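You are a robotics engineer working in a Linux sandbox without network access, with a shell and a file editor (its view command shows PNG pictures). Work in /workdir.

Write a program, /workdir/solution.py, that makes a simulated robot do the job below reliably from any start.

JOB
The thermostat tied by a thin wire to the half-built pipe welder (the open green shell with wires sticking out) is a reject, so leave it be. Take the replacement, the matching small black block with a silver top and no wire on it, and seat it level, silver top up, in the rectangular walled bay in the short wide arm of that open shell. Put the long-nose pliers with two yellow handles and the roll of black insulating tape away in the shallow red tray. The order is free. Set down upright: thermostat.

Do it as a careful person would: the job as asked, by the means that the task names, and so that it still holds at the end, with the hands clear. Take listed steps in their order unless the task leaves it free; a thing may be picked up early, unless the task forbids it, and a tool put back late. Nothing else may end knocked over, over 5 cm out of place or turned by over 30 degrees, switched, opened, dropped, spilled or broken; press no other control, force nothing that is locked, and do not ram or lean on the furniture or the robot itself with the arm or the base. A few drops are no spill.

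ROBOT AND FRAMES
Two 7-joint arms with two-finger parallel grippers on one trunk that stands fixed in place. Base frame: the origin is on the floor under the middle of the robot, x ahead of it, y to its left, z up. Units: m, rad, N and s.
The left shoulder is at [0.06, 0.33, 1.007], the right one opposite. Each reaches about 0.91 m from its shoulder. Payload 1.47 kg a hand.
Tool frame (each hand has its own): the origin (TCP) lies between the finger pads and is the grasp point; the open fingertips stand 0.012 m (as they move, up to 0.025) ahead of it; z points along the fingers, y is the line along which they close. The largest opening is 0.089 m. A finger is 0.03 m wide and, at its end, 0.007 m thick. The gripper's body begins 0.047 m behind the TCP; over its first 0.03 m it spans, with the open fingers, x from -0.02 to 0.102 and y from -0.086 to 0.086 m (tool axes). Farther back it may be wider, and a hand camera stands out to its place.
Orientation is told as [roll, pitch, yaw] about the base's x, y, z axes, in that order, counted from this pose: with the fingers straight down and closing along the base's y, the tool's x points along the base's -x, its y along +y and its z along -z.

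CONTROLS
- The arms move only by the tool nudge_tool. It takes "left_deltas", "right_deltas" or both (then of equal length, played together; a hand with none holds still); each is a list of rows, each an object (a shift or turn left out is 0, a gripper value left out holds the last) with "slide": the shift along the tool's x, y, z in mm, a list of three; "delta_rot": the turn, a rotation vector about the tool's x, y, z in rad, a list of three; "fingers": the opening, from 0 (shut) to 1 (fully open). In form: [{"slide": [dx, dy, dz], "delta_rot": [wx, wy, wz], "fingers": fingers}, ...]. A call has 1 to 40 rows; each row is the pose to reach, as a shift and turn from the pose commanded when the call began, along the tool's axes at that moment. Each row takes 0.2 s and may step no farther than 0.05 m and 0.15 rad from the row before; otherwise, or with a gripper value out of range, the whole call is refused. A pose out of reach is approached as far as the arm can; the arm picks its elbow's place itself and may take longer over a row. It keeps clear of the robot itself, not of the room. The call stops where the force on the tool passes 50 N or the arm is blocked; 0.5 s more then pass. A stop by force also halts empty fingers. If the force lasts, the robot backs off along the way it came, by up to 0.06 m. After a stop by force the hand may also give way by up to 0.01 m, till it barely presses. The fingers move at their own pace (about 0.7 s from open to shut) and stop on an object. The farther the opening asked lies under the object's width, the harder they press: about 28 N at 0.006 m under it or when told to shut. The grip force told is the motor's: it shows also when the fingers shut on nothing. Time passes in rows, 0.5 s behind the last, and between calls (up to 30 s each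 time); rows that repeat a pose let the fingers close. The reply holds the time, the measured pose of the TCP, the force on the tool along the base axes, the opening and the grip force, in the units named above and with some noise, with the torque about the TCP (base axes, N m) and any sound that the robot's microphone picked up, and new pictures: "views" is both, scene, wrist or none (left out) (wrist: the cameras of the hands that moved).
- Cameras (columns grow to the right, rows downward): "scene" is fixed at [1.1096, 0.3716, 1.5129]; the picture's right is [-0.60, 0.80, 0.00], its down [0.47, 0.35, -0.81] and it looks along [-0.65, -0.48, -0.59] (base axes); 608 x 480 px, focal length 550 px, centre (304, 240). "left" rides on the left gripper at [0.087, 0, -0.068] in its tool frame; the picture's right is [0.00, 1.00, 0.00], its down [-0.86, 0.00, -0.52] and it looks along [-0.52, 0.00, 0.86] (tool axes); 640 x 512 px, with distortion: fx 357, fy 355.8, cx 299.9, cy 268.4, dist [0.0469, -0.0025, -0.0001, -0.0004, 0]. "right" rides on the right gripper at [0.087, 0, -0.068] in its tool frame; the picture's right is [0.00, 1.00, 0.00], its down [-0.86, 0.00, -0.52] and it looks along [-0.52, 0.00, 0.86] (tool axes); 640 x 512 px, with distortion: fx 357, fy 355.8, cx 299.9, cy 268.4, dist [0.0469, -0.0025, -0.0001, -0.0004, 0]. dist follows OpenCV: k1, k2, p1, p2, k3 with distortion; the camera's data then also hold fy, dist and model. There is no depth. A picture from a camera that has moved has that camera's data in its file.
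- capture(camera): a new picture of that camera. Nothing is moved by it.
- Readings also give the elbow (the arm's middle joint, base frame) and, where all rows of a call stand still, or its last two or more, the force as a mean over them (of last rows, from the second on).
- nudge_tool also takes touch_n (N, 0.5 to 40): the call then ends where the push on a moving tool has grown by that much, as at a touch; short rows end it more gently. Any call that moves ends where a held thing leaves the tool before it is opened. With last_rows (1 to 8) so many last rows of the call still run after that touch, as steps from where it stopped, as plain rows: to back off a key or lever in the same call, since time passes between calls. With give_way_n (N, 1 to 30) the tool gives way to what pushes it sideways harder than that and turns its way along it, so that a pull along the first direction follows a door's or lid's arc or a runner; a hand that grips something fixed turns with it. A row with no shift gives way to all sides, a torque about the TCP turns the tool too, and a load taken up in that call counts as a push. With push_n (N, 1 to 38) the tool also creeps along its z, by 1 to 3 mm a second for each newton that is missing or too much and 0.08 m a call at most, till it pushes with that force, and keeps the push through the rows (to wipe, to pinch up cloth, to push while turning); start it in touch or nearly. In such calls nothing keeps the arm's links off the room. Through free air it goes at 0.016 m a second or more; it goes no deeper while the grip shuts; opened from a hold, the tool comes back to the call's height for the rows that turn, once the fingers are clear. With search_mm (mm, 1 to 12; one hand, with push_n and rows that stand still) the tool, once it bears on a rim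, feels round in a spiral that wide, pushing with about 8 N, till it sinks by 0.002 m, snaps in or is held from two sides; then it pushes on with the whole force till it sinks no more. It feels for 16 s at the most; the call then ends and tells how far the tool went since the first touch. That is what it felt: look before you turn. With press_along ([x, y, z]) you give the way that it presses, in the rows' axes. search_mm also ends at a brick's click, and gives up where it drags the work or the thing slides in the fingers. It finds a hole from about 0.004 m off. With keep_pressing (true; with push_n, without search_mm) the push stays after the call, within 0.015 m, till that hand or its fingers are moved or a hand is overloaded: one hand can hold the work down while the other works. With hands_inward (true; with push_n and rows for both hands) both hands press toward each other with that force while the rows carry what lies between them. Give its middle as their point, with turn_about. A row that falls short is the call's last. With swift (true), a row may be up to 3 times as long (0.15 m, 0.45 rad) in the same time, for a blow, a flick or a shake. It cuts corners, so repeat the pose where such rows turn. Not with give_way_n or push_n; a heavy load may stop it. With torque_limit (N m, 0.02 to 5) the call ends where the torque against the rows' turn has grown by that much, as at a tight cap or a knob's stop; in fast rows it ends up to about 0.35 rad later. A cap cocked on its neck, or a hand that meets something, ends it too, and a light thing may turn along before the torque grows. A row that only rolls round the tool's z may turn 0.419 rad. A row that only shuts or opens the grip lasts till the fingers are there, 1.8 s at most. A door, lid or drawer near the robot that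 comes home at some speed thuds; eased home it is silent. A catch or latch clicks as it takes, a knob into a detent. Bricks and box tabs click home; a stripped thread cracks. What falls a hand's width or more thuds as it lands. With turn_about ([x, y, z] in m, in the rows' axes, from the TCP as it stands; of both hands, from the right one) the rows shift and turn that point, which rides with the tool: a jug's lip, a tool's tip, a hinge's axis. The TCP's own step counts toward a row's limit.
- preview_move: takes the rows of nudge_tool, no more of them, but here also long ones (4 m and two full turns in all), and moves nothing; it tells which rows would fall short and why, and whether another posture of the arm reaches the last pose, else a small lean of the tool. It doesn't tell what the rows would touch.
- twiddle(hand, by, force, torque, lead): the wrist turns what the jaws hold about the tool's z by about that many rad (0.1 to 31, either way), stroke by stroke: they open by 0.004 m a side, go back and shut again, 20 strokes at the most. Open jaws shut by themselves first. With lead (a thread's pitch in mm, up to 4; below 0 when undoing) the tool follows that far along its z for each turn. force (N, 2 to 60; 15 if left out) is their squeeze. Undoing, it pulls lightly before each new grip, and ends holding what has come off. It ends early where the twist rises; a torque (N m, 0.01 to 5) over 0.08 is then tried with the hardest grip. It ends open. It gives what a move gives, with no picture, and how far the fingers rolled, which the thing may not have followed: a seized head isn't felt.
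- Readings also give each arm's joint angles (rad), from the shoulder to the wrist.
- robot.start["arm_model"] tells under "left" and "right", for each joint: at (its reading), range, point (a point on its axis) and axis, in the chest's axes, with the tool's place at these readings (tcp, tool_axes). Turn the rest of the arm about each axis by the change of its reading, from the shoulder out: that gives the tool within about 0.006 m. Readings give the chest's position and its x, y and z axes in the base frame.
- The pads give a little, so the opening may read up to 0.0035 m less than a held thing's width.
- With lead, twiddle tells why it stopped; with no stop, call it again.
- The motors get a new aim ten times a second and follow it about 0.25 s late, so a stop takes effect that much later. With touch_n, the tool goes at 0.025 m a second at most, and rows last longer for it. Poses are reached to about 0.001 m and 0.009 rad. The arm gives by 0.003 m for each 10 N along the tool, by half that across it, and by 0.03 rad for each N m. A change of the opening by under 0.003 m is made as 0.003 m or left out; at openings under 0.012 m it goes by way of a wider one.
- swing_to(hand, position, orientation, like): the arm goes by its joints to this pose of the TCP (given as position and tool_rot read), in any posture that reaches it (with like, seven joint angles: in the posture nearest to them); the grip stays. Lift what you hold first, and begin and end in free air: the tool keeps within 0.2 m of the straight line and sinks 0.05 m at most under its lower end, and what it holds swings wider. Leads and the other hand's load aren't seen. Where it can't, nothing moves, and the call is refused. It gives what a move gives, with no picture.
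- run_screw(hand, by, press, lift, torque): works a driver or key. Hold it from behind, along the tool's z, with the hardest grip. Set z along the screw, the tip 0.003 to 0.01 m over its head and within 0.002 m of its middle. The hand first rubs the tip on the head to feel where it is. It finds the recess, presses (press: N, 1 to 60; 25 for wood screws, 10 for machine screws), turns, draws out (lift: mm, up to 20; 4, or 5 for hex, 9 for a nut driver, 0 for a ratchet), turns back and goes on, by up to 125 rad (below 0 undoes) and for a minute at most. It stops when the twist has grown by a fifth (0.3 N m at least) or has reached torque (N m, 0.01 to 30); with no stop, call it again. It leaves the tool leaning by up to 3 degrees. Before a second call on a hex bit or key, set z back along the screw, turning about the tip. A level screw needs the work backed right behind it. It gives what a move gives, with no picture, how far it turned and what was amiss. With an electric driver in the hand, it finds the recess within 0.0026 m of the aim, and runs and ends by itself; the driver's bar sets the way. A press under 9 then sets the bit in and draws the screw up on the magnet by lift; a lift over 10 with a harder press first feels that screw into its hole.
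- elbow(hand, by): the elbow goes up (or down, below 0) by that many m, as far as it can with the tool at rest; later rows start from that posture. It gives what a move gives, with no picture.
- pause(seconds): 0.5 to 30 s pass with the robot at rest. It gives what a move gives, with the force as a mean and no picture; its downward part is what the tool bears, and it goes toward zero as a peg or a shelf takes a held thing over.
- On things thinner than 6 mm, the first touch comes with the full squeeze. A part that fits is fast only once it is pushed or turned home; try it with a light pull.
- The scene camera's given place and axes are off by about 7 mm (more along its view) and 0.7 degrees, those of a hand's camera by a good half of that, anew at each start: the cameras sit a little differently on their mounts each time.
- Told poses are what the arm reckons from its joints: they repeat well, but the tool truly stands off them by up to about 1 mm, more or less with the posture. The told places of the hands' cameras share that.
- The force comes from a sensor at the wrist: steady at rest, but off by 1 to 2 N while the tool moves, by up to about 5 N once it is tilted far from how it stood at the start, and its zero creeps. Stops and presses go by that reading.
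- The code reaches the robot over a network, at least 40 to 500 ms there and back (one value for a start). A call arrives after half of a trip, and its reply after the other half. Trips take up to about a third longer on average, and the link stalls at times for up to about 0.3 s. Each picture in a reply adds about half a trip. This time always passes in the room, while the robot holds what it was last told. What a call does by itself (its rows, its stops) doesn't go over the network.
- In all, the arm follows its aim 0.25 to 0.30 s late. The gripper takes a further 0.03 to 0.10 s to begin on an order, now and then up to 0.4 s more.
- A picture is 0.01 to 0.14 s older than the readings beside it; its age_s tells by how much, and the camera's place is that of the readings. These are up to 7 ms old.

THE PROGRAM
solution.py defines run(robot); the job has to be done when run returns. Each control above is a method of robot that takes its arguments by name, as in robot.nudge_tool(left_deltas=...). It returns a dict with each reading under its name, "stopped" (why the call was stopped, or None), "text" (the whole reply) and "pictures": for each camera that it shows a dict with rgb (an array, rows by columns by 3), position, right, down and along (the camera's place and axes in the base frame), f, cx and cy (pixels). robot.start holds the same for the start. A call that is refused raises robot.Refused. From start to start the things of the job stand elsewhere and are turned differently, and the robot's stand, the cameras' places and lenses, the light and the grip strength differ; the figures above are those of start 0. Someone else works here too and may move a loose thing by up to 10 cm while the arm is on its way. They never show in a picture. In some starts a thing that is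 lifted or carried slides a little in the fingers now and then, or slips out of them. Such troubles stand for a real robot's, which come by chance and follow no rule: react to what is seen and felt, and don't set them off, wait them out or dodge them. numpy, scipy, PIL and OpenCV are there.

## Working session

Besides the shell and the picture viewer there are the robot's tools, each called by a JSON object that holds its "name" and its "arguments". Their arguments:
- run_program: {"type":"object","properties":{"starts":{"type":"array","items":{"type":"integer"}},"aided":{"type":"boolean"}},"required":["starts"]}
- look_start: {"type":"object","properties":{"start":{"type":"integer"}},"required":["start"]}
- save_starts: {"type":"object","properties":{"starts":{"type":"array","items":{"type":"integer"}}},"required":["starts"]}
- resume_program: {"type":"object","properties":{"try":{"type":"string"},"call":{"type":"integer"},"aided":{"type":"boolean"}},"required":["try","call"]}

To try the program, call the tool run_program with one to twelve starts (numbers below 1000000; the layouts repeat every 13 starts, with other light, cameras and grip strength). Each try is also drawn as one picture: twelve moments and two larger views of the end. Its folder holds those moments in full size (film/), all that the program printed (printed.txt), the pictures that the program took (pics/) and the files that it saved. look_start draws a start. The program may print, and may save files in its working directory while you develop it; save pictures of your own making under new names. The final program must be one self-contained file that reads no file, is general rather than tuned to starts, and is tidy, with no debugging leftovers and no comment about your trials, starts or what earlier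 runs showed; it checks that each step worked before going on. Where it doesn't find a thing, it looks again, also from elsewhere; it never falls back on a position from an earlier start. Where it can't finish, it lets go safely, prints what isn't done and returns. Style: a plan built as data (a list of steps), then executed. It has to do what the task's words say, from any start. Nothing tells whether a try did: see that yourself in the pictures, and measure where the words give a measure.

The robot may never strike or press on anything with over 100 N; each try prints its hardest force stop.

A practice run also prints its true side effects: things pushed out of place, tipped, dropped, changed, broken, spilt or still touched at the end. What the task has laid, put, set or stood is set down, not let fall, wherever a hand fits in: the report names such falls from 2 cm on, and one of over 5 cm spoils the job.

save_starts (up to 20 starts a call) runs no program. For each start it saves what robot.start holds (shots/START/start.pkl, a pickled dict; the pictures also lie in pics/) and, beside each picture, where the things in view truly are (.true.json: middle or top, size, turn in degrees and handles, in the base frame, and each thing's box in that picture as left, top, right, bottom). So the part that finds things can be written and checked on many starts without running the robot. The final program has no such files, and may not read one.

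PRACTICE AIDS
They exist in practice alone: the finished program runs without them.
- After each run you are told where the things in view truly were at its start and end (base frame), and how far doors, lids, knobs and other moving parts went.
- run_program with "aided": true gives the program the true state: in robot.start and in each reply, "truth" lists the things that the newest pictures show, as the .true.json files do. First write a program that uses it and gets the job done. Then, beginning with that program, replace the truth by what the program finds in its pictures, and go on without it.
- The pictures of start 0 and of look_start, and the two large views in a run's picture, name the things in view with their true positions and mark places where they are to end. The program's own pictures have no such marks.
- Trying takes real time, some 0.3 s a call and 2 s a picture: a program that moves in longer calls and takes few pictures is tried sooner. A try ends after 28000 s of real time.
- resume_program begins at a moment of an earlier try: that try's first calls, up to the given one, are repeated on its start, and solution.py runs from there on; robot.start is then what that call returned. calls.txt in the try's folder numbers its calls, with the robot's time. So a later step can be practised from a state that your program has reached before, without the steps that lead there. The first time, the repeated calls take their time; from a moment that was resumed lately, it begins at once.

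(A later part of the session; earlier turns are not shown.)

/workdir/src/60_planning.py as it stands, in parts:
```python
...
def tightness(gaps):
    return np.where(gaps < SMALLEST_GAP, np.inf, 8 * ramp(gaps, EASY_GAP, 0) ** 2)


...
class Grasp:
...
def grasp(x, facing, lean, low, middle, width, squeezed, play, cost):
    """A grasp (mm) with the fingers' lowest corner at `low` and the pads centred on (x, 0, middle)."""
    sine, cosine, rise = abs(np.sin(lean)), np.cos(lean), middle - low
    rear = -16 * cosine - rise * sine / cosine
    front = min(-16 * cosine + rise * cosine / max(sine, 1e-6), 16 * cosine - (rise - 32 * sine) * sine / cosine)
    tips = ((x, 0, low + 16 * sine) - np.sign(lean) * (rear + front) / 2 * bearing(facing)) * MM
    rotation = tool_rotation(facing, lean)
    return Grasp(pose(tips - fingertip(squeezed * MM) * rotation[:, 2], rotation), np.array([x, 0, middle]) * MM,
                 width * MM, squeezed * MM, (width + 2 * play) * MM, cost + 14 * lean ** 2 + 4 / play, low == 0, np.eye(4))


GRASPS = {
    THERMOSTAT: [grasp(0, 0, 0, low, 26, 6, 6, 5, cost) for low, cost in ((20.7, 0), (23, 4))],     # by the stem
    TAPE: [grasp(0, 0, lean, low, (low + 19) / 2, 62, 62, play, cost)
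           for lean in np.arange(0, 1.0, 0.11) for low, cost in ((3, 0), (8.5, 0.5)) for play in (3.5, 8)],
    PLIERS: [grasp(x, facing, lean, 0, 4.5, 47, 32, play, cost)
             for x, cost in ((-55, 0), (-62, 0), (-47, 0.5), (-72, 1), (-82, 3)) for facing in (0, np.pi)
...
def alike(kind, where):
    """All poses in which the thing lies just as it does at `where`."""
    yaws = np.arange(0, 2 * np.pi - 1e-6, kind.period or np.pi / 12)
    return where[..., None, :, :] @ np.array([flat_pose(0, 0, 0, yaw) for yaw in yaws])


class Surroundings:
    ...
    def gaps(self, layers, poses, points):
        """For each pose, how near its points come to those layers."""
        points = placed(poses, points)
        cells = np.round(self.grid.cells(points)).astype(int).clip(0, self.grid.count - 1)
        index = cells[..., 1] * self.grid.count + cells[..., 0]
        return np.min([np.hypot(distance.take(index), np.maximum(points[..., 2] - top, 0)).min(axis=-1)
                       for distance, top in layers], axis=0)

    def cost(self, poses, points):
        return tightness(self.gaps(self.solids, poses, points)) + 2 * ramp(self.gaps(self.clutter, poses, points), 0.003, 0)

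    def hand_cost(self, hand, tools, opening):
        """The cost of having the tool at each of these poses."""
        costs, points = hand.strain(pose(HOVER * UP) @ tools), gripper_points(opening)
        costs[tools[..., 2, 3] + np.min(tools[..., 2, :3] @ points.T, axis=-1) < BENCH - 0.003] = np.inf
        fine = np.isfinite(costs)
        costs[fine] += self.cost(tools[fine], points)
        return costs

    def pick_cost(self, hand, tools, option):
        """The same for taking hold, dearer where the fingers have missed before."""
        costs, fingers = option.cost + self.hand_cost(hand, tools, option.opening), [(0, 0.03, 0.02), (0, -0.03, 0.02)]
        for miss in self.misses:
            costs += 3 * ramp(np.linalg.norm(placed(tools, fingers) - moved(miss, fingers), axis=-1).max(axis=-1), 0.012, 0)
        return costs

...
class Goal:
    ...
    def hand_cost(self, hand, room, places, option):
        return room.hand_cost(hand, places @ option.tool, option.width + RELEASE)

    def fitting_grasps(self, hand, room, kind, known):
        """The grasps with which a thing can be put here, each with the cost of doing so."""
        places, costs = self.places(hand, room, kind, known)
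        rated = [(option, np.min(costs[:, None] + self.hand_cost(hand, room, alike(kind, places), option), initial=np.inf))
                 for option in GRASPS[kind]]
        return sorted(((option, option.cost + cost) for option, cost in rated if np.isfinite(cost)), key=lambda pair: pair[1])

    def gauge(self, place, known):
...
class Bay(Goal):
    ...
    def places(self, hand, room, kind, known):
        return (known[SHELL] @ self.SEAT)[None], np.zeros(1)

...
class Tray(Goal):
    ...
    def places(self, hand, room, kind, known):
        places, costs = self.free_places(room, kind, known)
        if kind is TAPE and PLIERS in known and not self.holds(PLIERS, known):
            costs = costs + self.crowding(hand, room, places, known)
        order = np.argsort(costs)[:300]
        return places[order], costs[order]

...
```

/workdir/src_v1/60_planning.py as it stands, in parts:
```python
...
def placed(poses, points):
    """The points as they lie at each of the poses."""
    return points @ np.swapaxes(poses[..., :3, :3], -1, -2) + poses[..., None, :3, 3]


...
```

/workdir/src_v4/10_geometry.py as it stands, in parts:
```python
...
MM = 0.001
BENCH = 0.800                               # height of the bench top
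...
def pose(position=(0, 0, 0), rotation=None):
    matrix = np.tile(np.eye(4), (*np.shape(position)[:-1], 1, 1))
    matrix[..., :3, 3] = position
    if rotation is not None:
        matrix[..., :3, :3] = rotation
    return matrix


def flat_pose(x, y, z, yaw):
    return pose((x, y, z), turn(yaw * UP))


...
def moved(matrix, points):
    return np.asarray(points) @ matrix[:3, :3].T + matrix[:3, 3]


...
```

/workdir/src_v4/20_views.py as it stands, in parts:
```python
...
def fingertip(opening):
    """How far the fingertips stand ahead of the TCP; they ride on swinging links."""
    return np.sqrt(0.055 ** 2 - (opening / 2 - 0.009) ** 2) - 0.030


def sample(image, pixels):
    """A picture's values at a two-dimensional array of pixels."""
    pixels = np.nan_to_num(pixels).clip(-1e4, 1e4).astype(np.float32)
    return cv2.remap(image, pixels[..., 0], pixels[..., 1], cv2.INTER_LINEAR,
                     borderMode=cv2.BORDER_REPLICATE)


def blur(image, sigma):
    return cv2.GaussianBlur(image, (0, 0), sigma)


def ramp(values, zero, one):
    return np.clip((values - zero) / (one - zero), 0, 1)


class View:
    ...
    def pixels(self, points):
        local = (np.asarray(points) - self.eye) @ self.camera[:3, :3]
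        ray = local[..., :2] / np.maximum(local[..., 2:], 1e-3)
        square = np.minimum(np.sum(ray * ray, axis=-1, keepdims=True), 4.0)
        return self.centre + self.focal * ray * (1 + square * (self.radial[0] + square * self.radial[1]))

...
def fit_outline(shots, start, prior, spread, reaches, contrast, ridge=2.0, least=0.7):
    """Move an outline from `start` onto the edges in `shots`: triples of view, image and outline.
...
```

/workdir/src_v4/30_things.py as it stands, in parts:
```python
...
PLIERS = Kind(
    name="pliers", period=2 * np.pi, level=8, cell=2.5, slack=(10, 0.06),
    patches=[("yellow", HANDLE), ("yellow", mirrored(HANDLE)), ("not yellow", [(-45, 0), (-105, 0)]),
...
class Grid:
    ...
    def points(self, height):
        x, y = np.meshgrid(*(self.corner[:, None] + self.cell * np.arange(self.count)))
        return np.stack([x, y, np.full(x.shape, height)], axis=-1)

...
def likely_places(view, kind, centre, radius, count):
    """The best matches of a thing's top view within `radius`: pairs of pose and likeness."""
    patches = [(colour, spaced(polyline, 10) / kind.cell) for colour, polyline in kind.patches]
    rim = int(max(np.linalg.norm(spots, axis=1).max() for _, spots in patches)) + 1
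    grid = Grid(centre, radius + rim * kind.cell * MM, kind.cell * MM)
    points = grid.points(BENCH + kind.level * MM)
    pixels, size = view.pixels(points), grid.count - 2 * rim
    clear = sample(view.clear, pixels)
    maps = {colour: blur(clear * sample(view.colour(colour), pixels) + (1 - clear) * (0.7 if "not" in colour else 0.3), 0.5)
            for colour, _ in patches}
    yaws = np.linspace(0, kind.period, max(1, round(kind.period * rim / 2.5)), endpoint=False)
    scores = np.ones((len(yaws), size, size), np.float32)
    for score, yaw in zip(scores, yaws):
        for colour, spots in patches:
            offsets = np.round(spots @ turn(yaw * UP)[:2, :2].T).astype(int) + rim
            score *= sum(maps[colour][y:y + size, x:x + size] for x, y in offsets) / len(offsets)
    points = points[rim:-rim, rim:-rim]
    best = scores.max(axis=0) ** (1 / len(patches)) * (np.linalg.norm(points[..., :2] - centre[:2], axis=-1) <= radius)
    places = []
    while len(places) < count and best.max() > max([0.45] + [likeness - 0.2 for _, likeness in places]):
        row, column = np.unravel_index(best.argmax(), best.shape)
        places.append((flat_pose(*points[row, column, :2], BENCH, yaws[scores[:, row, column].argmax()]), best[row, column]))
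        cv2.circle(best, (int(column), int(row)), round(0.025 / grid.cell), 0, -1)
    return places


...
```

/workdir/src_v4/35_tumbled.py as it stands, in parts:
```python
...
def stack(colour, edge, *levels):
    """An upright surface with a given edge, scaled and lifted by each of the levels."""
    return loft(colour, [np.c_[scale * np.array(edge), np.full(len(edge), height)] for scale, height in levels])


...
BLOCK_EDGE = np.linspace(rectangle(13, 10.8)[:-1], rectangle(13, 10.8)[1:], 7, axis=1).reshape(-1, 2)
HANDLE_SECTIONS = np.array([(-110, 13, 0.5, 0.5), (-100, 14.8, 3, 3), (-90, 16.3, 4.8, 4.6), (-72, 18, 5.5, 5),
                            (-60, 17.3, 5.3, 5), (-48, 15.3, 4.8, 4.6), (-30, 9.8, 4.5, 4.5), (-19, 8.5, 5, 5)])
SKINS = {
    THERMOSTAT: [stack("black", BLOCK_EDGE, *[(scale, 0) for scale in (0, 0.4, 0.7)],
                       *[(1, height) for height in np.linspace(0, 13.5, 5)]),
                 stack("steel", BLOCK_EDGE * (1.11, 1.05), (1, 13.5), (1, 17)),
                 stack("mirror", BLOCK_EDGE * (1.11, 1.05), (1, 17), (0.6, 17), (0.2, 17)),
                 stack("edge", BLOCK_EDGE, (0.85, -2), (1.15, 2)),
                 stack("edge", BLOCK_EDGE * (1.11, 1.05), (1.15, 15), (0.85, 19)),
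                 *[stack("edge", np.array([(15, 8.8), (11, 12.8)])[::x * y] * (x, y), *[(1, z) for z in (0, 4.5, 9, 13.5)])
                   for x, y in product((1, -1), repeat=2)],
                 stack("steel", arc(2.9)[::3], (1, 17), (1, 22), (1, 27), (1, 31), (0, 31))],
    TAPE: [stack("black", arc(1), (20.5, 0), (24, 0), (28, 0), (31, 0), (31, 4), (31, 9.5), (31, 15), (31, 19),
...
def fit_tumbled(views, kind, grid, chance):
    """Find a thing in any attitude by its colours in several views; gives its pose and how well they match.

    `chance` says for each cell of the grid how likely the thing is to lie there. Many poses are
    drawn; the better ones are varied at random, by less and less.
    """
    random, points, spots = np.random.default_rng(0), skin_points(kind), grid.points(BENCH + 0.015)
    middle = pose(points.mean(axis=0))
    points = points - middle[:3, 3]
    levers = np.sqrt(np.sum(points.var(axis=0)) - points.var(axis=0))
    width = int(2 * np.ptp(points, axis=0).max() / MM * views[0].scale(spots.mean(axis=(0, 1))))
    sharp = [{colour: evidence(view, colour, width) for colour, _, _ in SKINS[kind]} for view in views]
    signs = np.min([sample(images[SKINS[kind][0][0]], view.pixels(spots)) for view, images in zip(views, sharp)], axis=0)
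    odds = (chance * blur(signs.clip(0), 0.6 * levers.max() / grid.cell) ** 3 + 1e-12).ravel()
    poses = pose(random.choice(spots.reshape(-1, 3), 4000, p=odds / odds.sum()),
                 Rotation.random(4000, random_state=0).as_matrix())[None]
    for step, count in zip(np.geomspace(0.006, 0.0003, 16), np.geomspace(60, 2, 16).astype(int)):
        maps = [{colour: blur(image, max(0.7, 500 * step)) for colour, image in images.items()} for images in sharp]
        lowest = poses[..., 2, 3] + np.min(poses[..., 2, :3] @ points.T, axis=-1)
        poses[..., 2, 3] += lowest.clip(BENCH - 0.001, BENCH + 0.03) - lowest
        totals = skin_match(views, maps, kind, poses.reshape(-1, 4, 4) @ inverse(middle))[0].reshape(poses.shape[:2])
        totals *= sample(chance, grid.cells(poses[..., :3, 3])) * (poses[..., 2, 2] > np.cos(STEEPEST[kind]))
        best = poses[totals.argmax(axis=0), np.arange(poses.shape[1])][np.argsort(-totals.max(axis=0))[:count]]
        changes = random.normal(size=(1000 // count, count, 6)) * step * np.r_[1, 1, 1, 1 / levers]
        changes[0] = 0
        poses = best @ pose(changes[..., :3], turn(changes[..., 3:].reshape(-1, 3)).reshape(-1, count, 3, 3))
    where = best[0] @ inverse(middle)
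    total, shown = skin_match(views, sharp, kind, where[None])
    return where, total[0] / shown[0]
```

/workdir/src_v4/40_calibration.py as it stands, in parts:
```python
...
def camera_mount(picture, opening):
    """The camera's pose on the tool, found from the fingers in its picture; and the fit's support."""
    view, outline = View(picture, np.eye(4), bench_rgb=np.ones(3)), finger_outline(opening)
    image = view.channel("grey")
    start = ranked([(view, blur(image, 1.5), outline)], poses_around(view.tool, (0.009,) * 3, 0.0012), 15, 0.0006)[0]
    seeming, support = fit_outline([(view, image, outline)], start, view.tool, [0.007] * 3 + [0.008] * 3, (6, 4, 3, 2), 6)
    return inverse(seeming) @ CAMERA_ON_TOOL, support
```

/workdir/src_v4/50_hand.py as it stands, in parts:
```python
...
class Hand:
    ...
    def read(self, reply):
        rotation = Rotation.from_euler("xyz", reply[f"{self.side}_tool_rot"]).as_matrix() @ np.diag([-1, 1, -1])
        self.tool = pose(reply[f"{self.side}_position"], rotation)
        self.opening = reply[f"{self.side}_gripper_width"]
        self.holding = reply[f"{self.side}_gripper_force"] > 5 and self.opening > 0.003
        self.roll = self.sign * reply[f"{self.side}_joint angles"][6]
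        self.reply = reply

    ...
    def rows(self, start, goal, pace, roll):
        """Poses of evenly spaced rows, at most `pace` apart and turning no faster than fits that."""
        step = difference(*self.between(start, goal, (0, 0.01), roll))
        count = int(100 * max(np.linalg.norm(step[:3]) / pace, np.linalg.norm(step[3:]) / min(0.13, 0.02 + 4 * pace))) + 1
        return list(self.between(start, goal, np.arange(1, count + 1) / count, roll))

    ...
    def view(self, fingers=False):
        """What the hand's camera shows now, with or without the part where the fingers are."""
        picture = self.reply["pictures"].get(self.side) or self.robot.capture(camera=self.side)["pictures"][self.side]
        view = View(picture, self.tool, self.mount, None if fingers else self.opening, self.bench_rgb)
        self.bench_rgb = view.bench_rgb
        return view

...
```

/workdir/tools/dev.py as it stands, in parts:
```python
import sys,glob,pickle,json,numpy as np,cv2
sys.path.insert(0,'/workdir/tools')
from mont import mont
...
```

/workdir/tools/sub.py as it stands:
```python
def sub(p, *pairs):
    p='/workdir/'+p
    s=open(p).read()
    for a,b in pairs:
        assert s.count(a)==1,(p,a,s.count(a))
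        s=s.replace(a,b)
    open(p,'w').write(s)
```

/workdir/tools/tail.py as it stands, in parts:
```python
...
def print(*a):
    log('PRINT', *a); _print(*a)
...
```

```bash
cd /workdir && cat src/70_job.py
```

```text
# ---------------------------------------------------------------- knowing where things are

KINDS = (SHELL, TRAY, PLIERS, TAPE, THERMOSTAT)
CLOSE_LOOKS = {THERMOSTAT: (0, 0.18), SHELL: (0, 0.20), TAPE: (0, 0.22),        # aim along the thing, distance
               PLIERS: (-0.04, 0.24), TRAY: (0, 0.27)}
WIDE_LOOKS = [("right", (0.73, -0.28), 0.52, 0.55), ("left", (0.68, 0.10), 0.45, 0.5),  # hand, aim, distance, lean
              ("right", (0.62, -0.10), 0.32, 0.3), ("right", (0.62, -0.42), 0.32, 0.3),
              ("right", (0.85, -0.45), 0.34, 0.6), ("right", (0.85, -0.12), 0.34, 0.6),
              ("left", (0.62, 0.25), 0.32, 0.3), ("left", (0.82, 0.15), 0.34, 0.55)]
FAINT, SURE = 0.2, 0.68                     # qualities of a sighting
LIKE = 0.42                                 # how well the colours of a tumbled thing match at least
BASELINE = 0.06                             # between two pictures that show a thing in depth
WIRE_REACH = (0.06, 0.17)                   # how near to the bay and how far from it the reject can lie
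WIRE = 0.18                                 # how brightly its wire shows at least


class Eyes:
    """Keeps track of the things on the bench."""

    def __init__(self, robot):
        self.hands = {side: Hand(robot, side) for side in ("left", "right")}
        self.known, self.handled, self.ground, self.wide_views, self.close_views = {}, set(), [], [], []

    def hand(self, side):
        """A hand to work with; the other one gets out of the way."""
        for other in self.hands.values():
            if other.side != side:
                other.park()
        return self.hands[side]

    def nearest(self, where, side):
        """The side to look from: the given one unless the other is much nearer."""
        return min(self.hands, key=lambda near: apart(pose(self.hands[near].shoulder), where) - 0.22 * (near == side))

    def note(self, kind, where):
        self.known[kind] = where
        self.ground.append(where[:3, 3])

    def spot(self, view, kind, centre, radius, least):
        count = 8 if kind is THERMOSTAT and radius > 0.1 else 3
        found = sightings(view, kind, centre, radius, count,
                          lambda where: resting(where, {} if kind in (TRAY, SHELL) else self.known))
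        return [sighting for sighting in found if sighting.quality > least]

    def may_be_reject(self, kind, where):
        return kind is THERMOSTAT and (
            SHELL not in self.known or WIRE_REACH[0] < apart(where, self.known[SHELL]) < WIRE_REACH[1])

    def wide_look(self, side, aim, distance, lean):
        return self.hand(side).look(np.array([*aim, BENCH]), distance, lean)

    def survey(self):
        for look in WIDE_LOOKS[:2]:
            self.wide_views.append(self.wide_look(*look))
            for kind in (kind for kind in KINDS if kind not in self.known):
                for sighting in self.spot(self.wide_views[-1], kind, look[1], 0.36, SURE):
                    if kind not in self.known and not self.may_be_reject(kind, sighting.pose):
                        self.note(kind, sighting.pose)

    def candidates(self, view, kind, centre, radius):
        found = self.spot(view, kind, centre, radius, FAINT)
        found.sort(key=lambda sighting: 0.2 * self.may_be_reject(kind, sighting.pose) - sighting.quality)
        return [sighting.pose for sighting in found[:3]]

    def inspect(self, kind, hint, side):
        """The thing's pose if a close look shows it at the hint; where it may lie aslant, two looks."""
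        hand, (along, distance) = self.hand(self.nearest(hint, side)), CLOSE_LOOKS[kind]
        view = hand.look(moved(on_bench(hint), (along, 0, 0.015)), distance)
        self.close_views = self.close_views[-2:] + [view]
        best = next(iter(self.spot(view, kind, hint[:2, 3], 0.03, FAINT)), None)
        if best is None or self.may_be_reject(kind, best.pose) and wire_strength(view, best.pose) > WIRE:
            return None
        if best.quality > SURE and kind not in self.handled:
            return best.pose
        across = (best.pose if kind is PLIERS else hand.tool)[:3, 1]
        where, support = fit_aslant([view, hand.look_aside(BASELINE * across)], kind, best.pose)
        lie = inverse(resting(where, self.known)) @ where
        if best.quality > SURE and abs(lie[2, 3]) < 0.003 and tilt(lie) < 0.08:
            return best.pose
        return where if support > SURE else None

    def chances(self, kind, near, radius):
        """A grid, and how likely a thing that fell near a point is to lie at each cell."""
        grid = Grid(near, radius, 0.002)
        spots = grid.points(BENCH)
        chance = ramp(np.linalg.norm(spots[..., :2] - near[:2], axis=-1), 1.35 * radius, 0)
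        chance *= spots[..., 0] > min(point[0] for point in self.ground) - 0.05        # nearer by, the bench ends
        if SHELL in self.known:
            chance *= 1 - grid.drawn(moved(self.known[SHELL], flat(HEATER)))
        return grid, chance.astype(np.float32)

    def inspect_tumbled(self, kind, near, side):
        """The thing's pose if looks from three sides show it near a point, in whatever attitude."""
        hand, target = self.hand(self.nearest(pose(near), side)), np.r_[near[:2], BENCH + 0.015]
        distance = CLOSE_LOOKS[kind][1] + 0.02
        views = [hand.look(target, distance, lean=0.7), hand.look(target, distance)]
        views.append(hand.look_aside(BASELINE * hand.tool[:3, 1]))
        self.close_views = views
        where, match = fit_tumbled(views, kind, *self.chances(kind, near, 0.15))
        wired = self.may_be_reject(kind, where) and tilt(where) < SLANTED and wire_strength(views[1], where) > WIRE
        return where if match > LIKE and not wired else None

    def search(self, kind, side):
        """What each further look finds: where the thing was last, around there, then anywhere on the bench."""
        def inspected(hints):
            for hint in hints:
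                if all(apart(hint, other) > 0.015 for other in tried):
                    tried.append(hint)
                    yield self.inspect(kind, hint, side)

        tried = []
        if kind in self.known:
            last = self.known[kind]
            yield from inspected([last])
            yield from inspected(self.candidates(self.close_views[-1], kind, last[:2, 3], 0.13)[:1])
            view = self.wide_look(self.nearest(last, side), last[:2, 3], 0.34, 0.3)
            yield from inspected(self.candidates(view, kind, last[:2, 3], 0.2))
            if kind in self.handled:
                middle = moved(last, skin_points(kind)).mean(axis=0)
                yield self.inspect_tumbled(kind, middle, side)
                rolled = fit_tumbled([view], kind, *self.chances(kind, middle, 0.3))[0]
                yield self.inspect_tumbled(kind, moved(rolled, skin_points(kind)).mean(axis=0), side)
        for look in sorted(WIDE_LOOKS, key=lambda look: look[0] != side):
            yield from inspected(self.candidates(self.wide_look(*look), kind, look[1], 0.25))

    def locate(self, kind, side):
        """Find a thing with a close look, and bring its neighbours in that picture up to date."""
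        where = next((where for where in self.search(kind, side) if where is not None), None)
        if where is None:
            raise Trouble(f"the {kind.name} is nowhere to be seen")
        self.note(kind, where)
        for other, last in self.known.items():
            if other not in (kind, SHELL) and apart(last, where) < 0.17:
                for sighting in self.spot(self.close_views[-1], other, last[:2, 3], 0.025, 0.8)[:1]:
                    self.known[other] = sighting.pose


# ---------------------------------------------------------------- moving things

TOUCH = 4.0                                 # N
STEADY = (4, 0.08)                          # how far a thing just seen may seem to have moved: mm, rad
SLIDING = 0.005                             # a thing that slid this far in the lift is taken anew


class Job(Eyes):

    def __init__(self, robot):
        super().__init__(robot)
        self.moves, self.misses = 0, {kind: [] for kind in KINDS}

    def choose(self, kind, goal, hand):
        """The transfer that takes a thing to its goal or, where there is none, a move that makes way for it."""
        where = self.known[kind]
        room = Surroundings(self.known, kind, goal.kind, self.wide_views + self.close_views, self.misses[kind])
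        if tilt(where) < SLANTED and len(self.misses[kind]) % 3 < 2:
            plan = best_transfer(hand, room, kind, alike(kind, where), GRASPS[kind], goal, self.known)
            if plan:
                return plan
        grasps = goal.fitting_grasps(hand, room, kind, self.known)
        if not grasps and kind is PLIERS and TAPE in self.known and goal.holds(TAPE, self.known):
            self.locate(TAPE, hand.side)
            return self.choose(TAPE, goal, hand)
        if not grasps:
            raise Trouble(f"there is no room for the {kind.name} in the {goal.kind.name}")
        options, bench = pinches(kind, self.known), Bench(hand, grasps, self.ground)
        plans = [best_transfer(helper, room, kind, where[None], options, bench, self.known)
                 for helper in self.hands.values()]
        plan = (min(filter(None, plans), key=lambda plan: plan.cost, default=None)
                or best_drag(hand, room, kind, bench, self.known))
        if not plan:
            raise Trouble(f"there is no way to move the {kind.name}")
        return plan

    def drag(self, plan):
        hand = self.hand(plan.hand.side)
        self.handled.add(plan.kind)
        hand.travel(shifted(plan.tool, 0.015 * UP), opening=NEARLY_SHUT)
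        if not hand.move(shifted(plan.tool, -0.012 * UP), pace=0.0015, touch=TOUCH / 2):
            raise Trouble(f"the fingers did not meet the {plan.kind.name}")
        hand.drag(plan.shift, TOUCH)
        self.known[plan.kind] = shifted(self.known[plan.kind], plan.shift)

    def pick(self, plan):
        hand, option, name = self.hand(plan.hand.side), plan.grasp, plan.kind.name
        tool = plan.start @ option.tool
        hand.travel(shifted(tool, 0.03 * UP - 0.025 * tool[:3, 2]), opening=option.opening, picture=True)
        if tilt(plan.start) < SLANTED:
            where, support = fit_thing(hand.view(), plan.kind, plan.start, STEADY, least=0.4)
            if support < 0.5 or apart(where, plan.start) > 0.004:
                raise Trouble(f"the {name} is no longer where it was")
            plan.start, tool = where, where @ option.tool
        way_down = unit(tool[2, 1] * tool[:3, 1] - UP)      # in the plane of the pads
        self.handled.add(plan.kind)
        hand.move(shifted(tool, -0.03 * way_down), pace=0.015)
        met = hand.move(tool, pace=0.005, touch=TOUCH)
        if option.grounded and not met:
            hand.move(shifted(tool, 0.009 * way_down), pace=0.0015, touch=TOUCH)
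        if hand.tool[2, 3] > tool[2, 3] + 0.003:
            self.misses[plan.kind].append(tool)
            raise Trouble(f"the fingers met something beside the {name}")
        if option.grounded:
            hand.move(hand.aim @ pose((0, 0, fingertip(option.opening) - fingertip(option.width))))
        hand.grip(0.0)
        if abs(hand.opening - option.squeezed) > option.slack:
            self.misses[plan.kind].append(tool)
            raise Trouble(f"the fingers did not close on the {name}")
        plan.held = inverse(option.tool)
        plan.held[::2, 3] = (inverse(hand.tool) @ plan.start)[::2, 3]
        self.misses[plan.kind].clear()

    @staticmethod
    def check_grip(plan):
        """See how the thing sits in the fingers now. Gives the picture with the thing left out."""
        view = plan.hand.view(fingers=True)
        where, support = fit_held(view, plan.kind, view.tool @ plan.held, plan.grasp.pads)
        if support < 0.4 or not plan.hand.holding:
            plan.held = inverse(view.tool) @ shifted(view.tool @ plan.held, -0.008 * UP)
            raise Trouble(f"the {plan.kind.name} has slipped in the fingers")
        plan.held = inverse(view.tool) @ where
        view.hide_fingers(plan.hand.opening)
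        for polygon, height in plan.kind.solids:
            view.hide(moved(where, np.vstack([flat(polygon), flat(polygon, height)])))
        return view

    def check_place(self, plan, view):
        """See that the receiving thing is still there and that the fingers fit in as they grip now."""
        kind, hand, room = plan.goal.kind, plan.hand, plan.room
        tool = plan.place @ inverse(plan.held)
        if room.gaps(room.solids, tool, gripper_points(hand.opening)) == 0 or np.isinf(hand.strain(tool)):
            raise Trouble(f"the {plan.kind.name} has slid too far in the fingers")
        where, support = fit_thing(view, kind, self.known[kind], STEADY, least=0.1)
        if support < 0.5 or apart(where, self.known[kind]) > 0.005:
            raise Trouble(f"the {kind.name} is no longer where it was")
        return where @ inverse(self.known[kind]) @ plan.place

    def lift(self, plan, target):
        """Lift the thing just over what lies between it and `target`. Gives its pose at that height over there."""
        hand, grip = plan.hand, inverse(plan.held)
        way = hand.between(hand.aim, target @ grip, np.linspace(0, 1, 60), hand.roll) @ plan.held
        here, there = plan.room.lifts(way, np.vstack([BODIES[plan.kind], skin_points(plan.kind)[::3]]))
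        hand.move(shifted(hand.aim, here * UP), pace=0.008, picture=True)
        return shifted(target, there * UP)

    @staticmethod
    def set_down(plan, place, way):
        """Lower the thing along `way` and on to its place, until something touches."""
        hand, grip = plan.hand, inverse(plan.held)
        if not hand.move(*[where @ grip for where in way], pace=0.004, touch=TOUCH + 2):
            hand.move(shifted(place, -plan.goal.feel * UP) @ grip, pace=0.0015, touch=TOUCH)

    @staticmethod
    def arrived(plan, place):
        """Whether the thing is down, or the fingertips are."""
        tool = inverse(place) @ plan.hand.tool
        tips = moved(tool, gripper_points(plan.hand.opening))[:, 2].min()
        return min((tool @ plan.held)[2, 3], tips) < plan.goal.early

    def feel_grip(self, plan, gauge):
        """Touch the thing down at `gauge` and learn from that how low it hangs. Gives whether it got there."""
        self.set_down(plan, gauge, [shifted(gauge, 0.004 * UP)])
        where = plan.hand.tool @ plan.held
        error = where[2, 3] - gauge[2, 3]
        if error < plan.goal.feel:
            plan.held = inverse(plan.hand.tool) @ shifted(where, -error * UP)
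        return error < plan.goal.feel

    def to_bench(self, plan, place):
        plan.hand.move(self.lift(plan, place) @ inverse(plan.held), pace=0.012)
        self.set_down(plan, place, [shifted(place, 0.008 * UP)])

    def to_goal(self, plan):
        for aside in (0, 0.0015, -0.0015):
            over, before = self.lift(plan, plan.goal.way_in(plan.place, self.known)[0]), plan.held
            self.check_grip(plan)
            if not aside and -difference(before, plan.held)[2] > SLIDING:
                raise Trouble(f"the {plan.kind.name} is sliding out of the fingers")
            plan.hand.move(over @ inverse(plan.held), pace=0.02, picture=True)
            place = self.check_place(plan, self.check_grip(plan)) @ pose((0, aside, 0))
            gauge = plan.goal.gauge(place, self.known)
            if gauge is None or self.feel_grip(plan, gauge):
                self.set_down(plan, place, plan.goal.way_in(place, self.known)[1:])
            if gauge is None and not self.arrived(plan, place):
                self.check_grip(plan)
            if self.arrived(plan, place):
                return
        raise Trouble(f"the {plan.kind.name} does not go down into its place")

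    def put_back(self, plan):
        """Take the thing back to where it lay or, if the arm is kept from that, straight down."""
        try:
            self.to_bench(plan, plan.start)
        except Trouble:
            if plan.hand.holding:
                plan.hand.move(shifted(plan.hand.aim, -0.07 * UP), pace=0.003, touch=TOUCH)

    def let_go(self, plan):
        hand = plan.hand
        if plan.held is not None:
            self.known[plan.kind] = hand.tool @ plan.held
        if hand.holding:
            hand.grip(max(hand.opening, plan.grasp.width, 0.01) + RELEASE)

    def transfer(self, plan):
        """Carry out a transfer; after trouble on the way the thing goes back to where it lay."""
        try:
            self.pick(plan)
            if plan.goal.kind:
                self.to_goal(plan)
            else:
                self.to_bench(plan, plan.place)
        except Trouble:
            if plan.held is not None and plan.hand.holding:
                self.put_back(plan)
            raise
        finally:
            self.let_go(plan)

    def attempt(self, step, tries):
        """Look, and act on what is seen, until the step is seen to be done. Gives whether it is."""
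        for left in range(tries, -1, -1):
            try:
                self.locate(step.goal.kind, step.side)
                self.locate(step.thing, step.side)
                if step.goal.holds(step.thing, self.known):
                    return True
                plan = self.choose(step.thing, step.goal, self.hands[step.side]) if left else None
            except Trouble as trouble:
                print(f"{step.text}: {trouble}")
                return False
            self.moves += plan is not None
            try:
                if isinstance(plan, Transfer):
                    self.transfer(plan)
                elif isinstance(plan, Drag):
                    self.drag(plan)
            except Trouble as trouble:
                print(f"{step.text}: {trouble}; looking again")
        return False


# ---------------------------------------------------------------- the plan

@dataclass
class Step:
    text: str
    thing: Kind
    goal: Goal
    side: str


PLAN = [
    Step("seat the spare thermostat in the shell's bay", THERMOSTAT, Bay(), "left"),
    Step("put the insulating tape in the red tray", TAPE, Tray(), "right"),
    Step("put the long-nose pliers in the red tray", PLIERS, Tray(), "right"),
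]
TRIES = (6, 4, 3, 0)                        # for each step, in each round through the plan; the last round only looks


def run(robot):
    """Go through the plan until a whole round finds nothing more to move, then clear the hands."""
    job, undone = Job(robot), PLAN
    try:
        job.survey()
        for tries in TRIES:
            moves = job.moves
            undone = [step for step in PLAN if not job.attempt(step, tries)]
            if job.moves == moves and not undone:
                break
        for hand in job.hands.values():
            hand.park()
    except Trouble as trouble:
        print("stopped:", trouble)
    for step in PLAN:
        print("NOT DONE:" if step in undone else "done:", step.text)
```

```bash
cd /workdir && sed -i 's/name="pliers", period/name="pair of pliers", period/' src/30_things.py && ./build.sh final && awk 'length>120 {print FILENAME": "FNR": "length}' src/*.py; grep -n "truth\|open(\|pickle" solution.py; python -m pyflakes solution.py 2>&1 | head; cat tools/tail.py; cat tools/rec.sh; cat tools/brief.py
```

```text
1626 solution.py
src/30_things.py: 189: 124
src/30_things.py: 202: 125
src/35_tumbled.py: 35: 123
src/35_tumbled.py: 92: 121
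src/40_calibration.py: 26: 122
src/50_hand.py: 70: 122
src/60_planning.py: 55: 123
src/60_planning.py: 177: 124
src/60_planning.py: 191: 124
src/60_planning.py: 269: 123
src/60_planning.py: 271: 126
python3.13: No module named pyflakes


# ======== DEV TAIL
from collections import Counter
import pickle as _pk, time as _tm, traceback as _tb
_LOG = open('log.txt', 'w')
_TRUTH, _REC = {}, []
def log(*a):
    _LOG.write(' '.join(str(x) for x in a) + '\n'); _LOG.flush()
_print = print
def print(*a):
    log('PRINT', *a); _print(*a)
np.set_printoptions(precision=1, suppress=True, linewidth=200)
def _v(M): return np.r_[M[:3, 3] * 1000, np.degrees([tilt(M), heading(M)])]
_NAMES = {THERMOSTAT: 'spare thermostat', SHELL: 'thermostat bay of the half-built welder', PLIERS: 'long-nose pliers', TAPE: 'insulating tape', TRAY: 'thermostat tray'}
def _t(kind):
    t = _TRUTH.get(_NAMES[kind])
    if not t: return ''
    extra = _TRUTH.get('long-nose pliers moving arm', {}).get('pivot') if kind is PLIERS else t.get('foot_top_z')
    return f"TRUE {t.get('centre', t.get('top'))} yaw {t.get('yaw')} tilt {t.get('tilt')} {extra}"
class _Robot:
    def __init__(s, r): s.r, s.start, s.Refused, s.n = r, r.start, r.Refused, 0
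    def __getattr__(s, name):
        def call(**k):
            r = getattr(s.r, name)(**k); s.n += 1
            for t in r.get('truth', []): _TRUTH[t['name']] = t
            side = k.get('camera') or k.get('hand') or ('left' if 'left_deltas' in k else 'right')
            if side == 'scene': side = 'left'
            if name == 'capture':
                log(f'  #{s.n} capture', side, list(r)); return r
            snd = [l for l in r['text'].split('\n') if 'sound' in l.lower() or 'heard' in l.lower()]
            log(f"  #{s.n} {r['time']} {name[:5]} {side[0]} n={len(k.get(side + '_deltas', []))} {r[side + '_position']} w {r[side + '_gripper_width']} {r[side + '_gripper_force']} F {r[side + '_wrist_force']} q {np.round(r[side + '_joint angles'], 1).tolist()} el {r[side + '_elbow'][2]}", 'touch' if 'touch_n' in k else '', 'PIC' if r['pictures'] else '', (r['stopped'] or '')[:110], *snd)
            _REC.append((s.n, {a: b for a, b in r.items() if a not in ('pictures',)}))
            return r
        return call
def _wrap(owner, name, after):
    f = getattr(owner, name) if not isinstance(owner, dict) else owner[name]
    def g(*a, **k):
        t0 = _tm.process_time()
        try: r = f(*a, **k)
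        except Trouble as e:
            log('TROUBLE in', name, e); raise
        after(r, _tm.process_time() - t0, *a, **k); return r
    setattr(owner, name, g) if not isinstance(owner, dict) else owner.__setitem__(name, g)
_wrap(Eyes, 'spot', lambda r, dt, s, view, kind, centre, radius, *a, **k: log(f'    spot {kind.name} r={radius} {dt:.1f}s', *[f'{x.likeness:.2f}*{x.support:.2f} {_v(x.pose)}' for x in r[:3]]))
_wrap(Eyes, 'locate', lambda r, dt, s, kind, *a, **k: log('LOCATED', kind.name, _v(s.known[kind]), _t(kind)))
def _plan(p, dt, s, *a):
    if isinstance(p, Drag): return log('PLAN DRAG', p.kind.name, _v(p.tool), p.shift * 1e3)
    tool = p.start @ p.grasp.tool
    log(f'PLAN {p.kind.name} {p.hand.side} {type(p.goal).__name__} cost {p.cost:.1f} pads {p.grasp.pads * 1e3} open {p.grasp.opening * 1e3:.0f} lean {np.degrees(np.arctan2(tool[2, 0], -tool[2, 2])):.0f}>{np.degrees(np.arctan2((p.place @ p.grasp.tool)[2, 0], -(p.place @ p.grasp.tool)[2, 2])):.0f} tilt {np.degrees(tilt(p.start)):.0f}>{np.degrees(tilt(p.place)):.0f} start {_v(p.start)} place {_v(p.place)} gaps pick {1e3 * p.room.gaps(p.room.solids, tool, gripper_points(p.grasp.opening)):.1f} place {1e3 * p.room.gaps(p.room.solids, p.place @ p.grasp.tool, gripper_points(p.grasp.width + RELEASE)):.1f} body {1e3 * p.room.gaps(p.room.solids, p.place, BODIES[p.kind]):.1f} {dt:.1f}s')
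_wrap(Job, 'choose', _plan)
def _fit(r, dt, view, kind, start, slack=None, **k):
    if slack: log(f'    refit {kind.name} support {r[1]:.2f} moved {difference(start, r[0]) * 1e3}', _t(kind))
_wrap(globals(), 'fit_thing', _fit)
_wrap(globals(), 'fit_held', lambda r, dt, view, kind, e, pads: log(f'    held {kind.name} support {r[1]:.2f} moved {difference(e @ pose(pads), r[0] @ pose(pads)) * 1e3} at {_v(r[0])} {dt:.1f}s', _t(kind)))
_wrap(globals(), 'camera_mount', lambda r, dt, *a: log(f'    mount {r[1]:.2f} {difference(CAMERA_ON_TOOL, r[0]) * 1e3}'))
_wrap(globals(), 'wire_strength', lambda r, dt, *a: log(f'    wire {r:.2f}'))
_wrap(Job, 'set_down', lambda r, dt, p, place, way: log(f'SET DOWN {p.kind.name} off {difference(place, p.hand.tool @ p.held) * 1e3} tips {moved(inverse(place) @ p.hand.tool, gripper_points(p.hand.opening))[:, 2].min() * 1e3:.1f}'))
Job.set_down = staticmethod(Job.set_down)
_wrap(globals(), 'fit_aslant', lambda r, dt, views, kind, level: log(f'    aslant {kind.name} support {r[1]:.2f} at {_v(r[0])} {dt:.1f}s', _t(kind)))
_wrap(globals(), 'fit_tumbled', lambda r, dt, views, kind, *a: log(f'    TUMBLED {kind.name} match {r[1]:.2f} at {_v(r[0])} {dt:.1f}s', _t(kind)))
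_run = run
def run(robot):
    try: _run(_Robot(robot))
    except Exception:
        log(_tb.format_exc()); raise
    finally: _pk.dump(_REC, open('rec.pkl', 'wb'))
#!/bin/sh
# rec.sh run [max lines]: condensed story of a run
grep -E "TUMBLED|^PLAN|^PRINT [^d]|^LOCATED (${3:-therm|plie|tape})|DROPPING" /workdir/runs/$1/log.txt | sed -e 's/start \[[^]]*\] place \[[^]]*\] //' -e 's/  */ /g' -e 's/^PRINT [^:]*: /! /' -e 's/; the commanded.*//' -e 's/; looking again//' -e 's/share over.*//' -e 's/^LOCATED/L/' | cut -c1-150 | head -${2:-60}
import sys,glob,re
for run in sys.argv[1:]:
  for d in sorted(glob.glob(f'/workdir/runs/{run}*'),key=lambda d:int(d.split('start')[1])):
    L=open(d+'/log.txt').read().split('\n'); print('=====',d.split('/')[-1], [l for l in L if l.startswith('  #')][-1].split()[:2])
    for l in L:
        if l.startswith('PRINT done'): continue
        if l.startswith(('PRINT','Trace','SET')) or 'Error' in l: print(l[:170])
        elif l.startswith('PLAN'): print(re.sub(r'start \[.*?\] place \[.*?\] ','',l))
        elif 'left the tool' in l or 'limit' in l or 'blocked' in l: print(re.sub(r' q \[.*?\]','',l)[:200])
```

```bash
cd /workdir && cat > /tmp/e1.py <<'EOF'
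import sys; sys.path.insert(0,'/workdir/tools')
from sub import sub
sub('src/30_things.py',
("""    maps = {colour: blur(clear * sample(view.colour(colour), pixels) + (1 - clear) * (0.7 if "not" in colour else 0.3), 0.5)
            for colour, _ in patches}
""","""    unseen = {colour: 0.7 if "not" in colour else 0.3 for colour, _ in patches}
    maps = {colour: blur(clear * sample(view.colour(colour), pixels) + (1 - clear) * guess, 0.5)
            for colour, guess in unseen.items()}
"""),
("""        places.append((flat_pose(*points[row, column, :2], BENCH, yaws[scores[:, row, column].argmax()]), best[row, column]))
""","""        yaw = yaws[scores[:, row, column].argmax()]
        places.append((flat_pose(*points[row, column, :2], BENCH, yaw), best[row, column]))
"""))
sub('src/35_tumbled.py',
("""                 *[stack("edge", np.array([(15, 8.8), (11, 12.8)])[::x * y] * (x, y), *[(1, z) for z in (0, 4.5, 9, 13.5)])
                   for x, y in product((1, -1), repeat=2)],
""","""                 *[stack("edge", BLOCK_CORNER[::x * y] * (x, y), *[(1, z) for z in (0, 4.5, 9, 13.5)])
                   for x, y in product((1, -1), repeat=2)],
"""),
("HANDLE_SECTIONS = np", "BLOCK_CORNER = np.array([(15, 8.8), (11, 12.8)])\nHANDLE_SECTIONS = np"),
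("""    signs = np.min([sample(images[SKINS[kind][0][0]], view.pixels(spots)) for view, images in zip(views, sharp)], axis=0)
""","""    main_colour = SKINS[kind][0][0]
    signs = np.min([sample(images[main_colour], view.pixels(spots)) for view, images in zip(views, sharp)], axis=0)
"""))
sub('src/40_calibration.py',
("""    seeming, support = fit_outline([(view, image, outline)], start, view.tool, [0.007] * 3 + [0.008] * 3, (6, 4, 3, 2), 6)
""","""    spread = [0.007] * 3 + [0.008] * 3
    seeming, support = fit_outline([(view, image, outline)], start, view.tool, spread, (6, 4, 3, 2), 6)
"""))
sub('src/50_hand.py',
("""        count = int(100 * max(np.linalg.norm(step[:3]) / pace, np.linalg.norm(step[3:]) / min(0.13, 0.02 + 4 * pace))) + 1
""","""        swing = min(0.13, 0.02 + 4 * pace)
        count = int(100 * max(np.linalg.norm(step[:3]) / pace, np.linalg.norm(step[3:]) / swing)) + 1
"""))
sub('src/60_planning.py',
("""    return Grasp(pose(tips - fingertip(squeezed * MM) * rotation[:, 2], rotation), np.array([x, 0, middle]) * MM,
                 width * MM, squeezed * MM, (width + 2 * play) * MM, cost + 14 * lean ** 2 + 4 / play, low == 0, np.eye(4))
""","""    return Grasp(tool=pose(tips - fingertip(squeezed * MM) * rotation[:, 2], rotation),
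                 pads=np.array([x, 0, middle]) * MM, width=width * MM, squeezed=squeezed * MM,
                 opening=(width + 2 * play) * MM, cost=cost + 14 * lean ** 2 + 4 / play, grounded=low == 0,
                 laid=np.eye(4))
"""),
("""        return tightness(self.gaps(self.solids, poses, points)) + 2 * ramp(self.gaps(self.clutter, poses, points), 0.003, 0)
""","""        return (tightness(self.gaps(self.solids, poses, points))
                + 2 * ramp(self.gaps(self.clutter, poses, points), 0.003, 0))
"""),
("""            costs += 3 * ramp(np.linalg.norm(placed(tools, fingers) - moved(miss, fingers), axis=-1).max(axis=-1), 0.012, 0)
""","""            distances = np.linalg.norm(placed(tools, fingers) - moved(miss, fingers), axis=-1).max(axis=-1)
            costs += 3 * ramp(distances, 0.012, 0)
"""),
("""        rated = [(option, np.min(costs[:, None] + self.hand_cost(hand, room, alike(kind, places), option), initial=np.inf))
                 for option in GRASPS[kind]]
        return sorted(((option, option.cost + cost) for option, cost in rated if np.isfinite(cost)), key=lambda pair: pair[1])
""","""        totals = [costs[:, None] + self.hand_cost(hand, room, alike(kind, places), option) for option in GRASPS[kind]]
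        rated = [(option, option.cost + np.min(total, initial=np.inf)) for option, total in zip(GRASPS[kind], totals)]
        return sorted((pair for pair in rated if np.isfinite(pair[1])), key=lambda pair: pair[1])
"""))
EOF
python /tmp/e1.py && ./build.sh && awk 'length>120 {print FILENAME": "FNR": "length}' src/*.py
python - <<'EOF'
import ast,re,collections
src=''.join(open(f).read() for f in sorted(__import__('glob').glob('/workdir/src/*.py')))
t=ast.parse(src)
names=set()
for n in ast.walk(t):
    if isinstance(n,(ast.FunctionDef,ast.ClassDef)): names.add(n.name)
for n in t.body:
    if isinstance(n,ast.Assign):
        for x in ast.walk(n.targets[0]):
            if isinstance(x,ast.Name): names.add(x.id)
for k in sorted(names):
    if len(re.findall(r'\b'+k+r'\b',src))<2: print('unused',k)
EOF
```

```text
1703 solution.py
unused run
```

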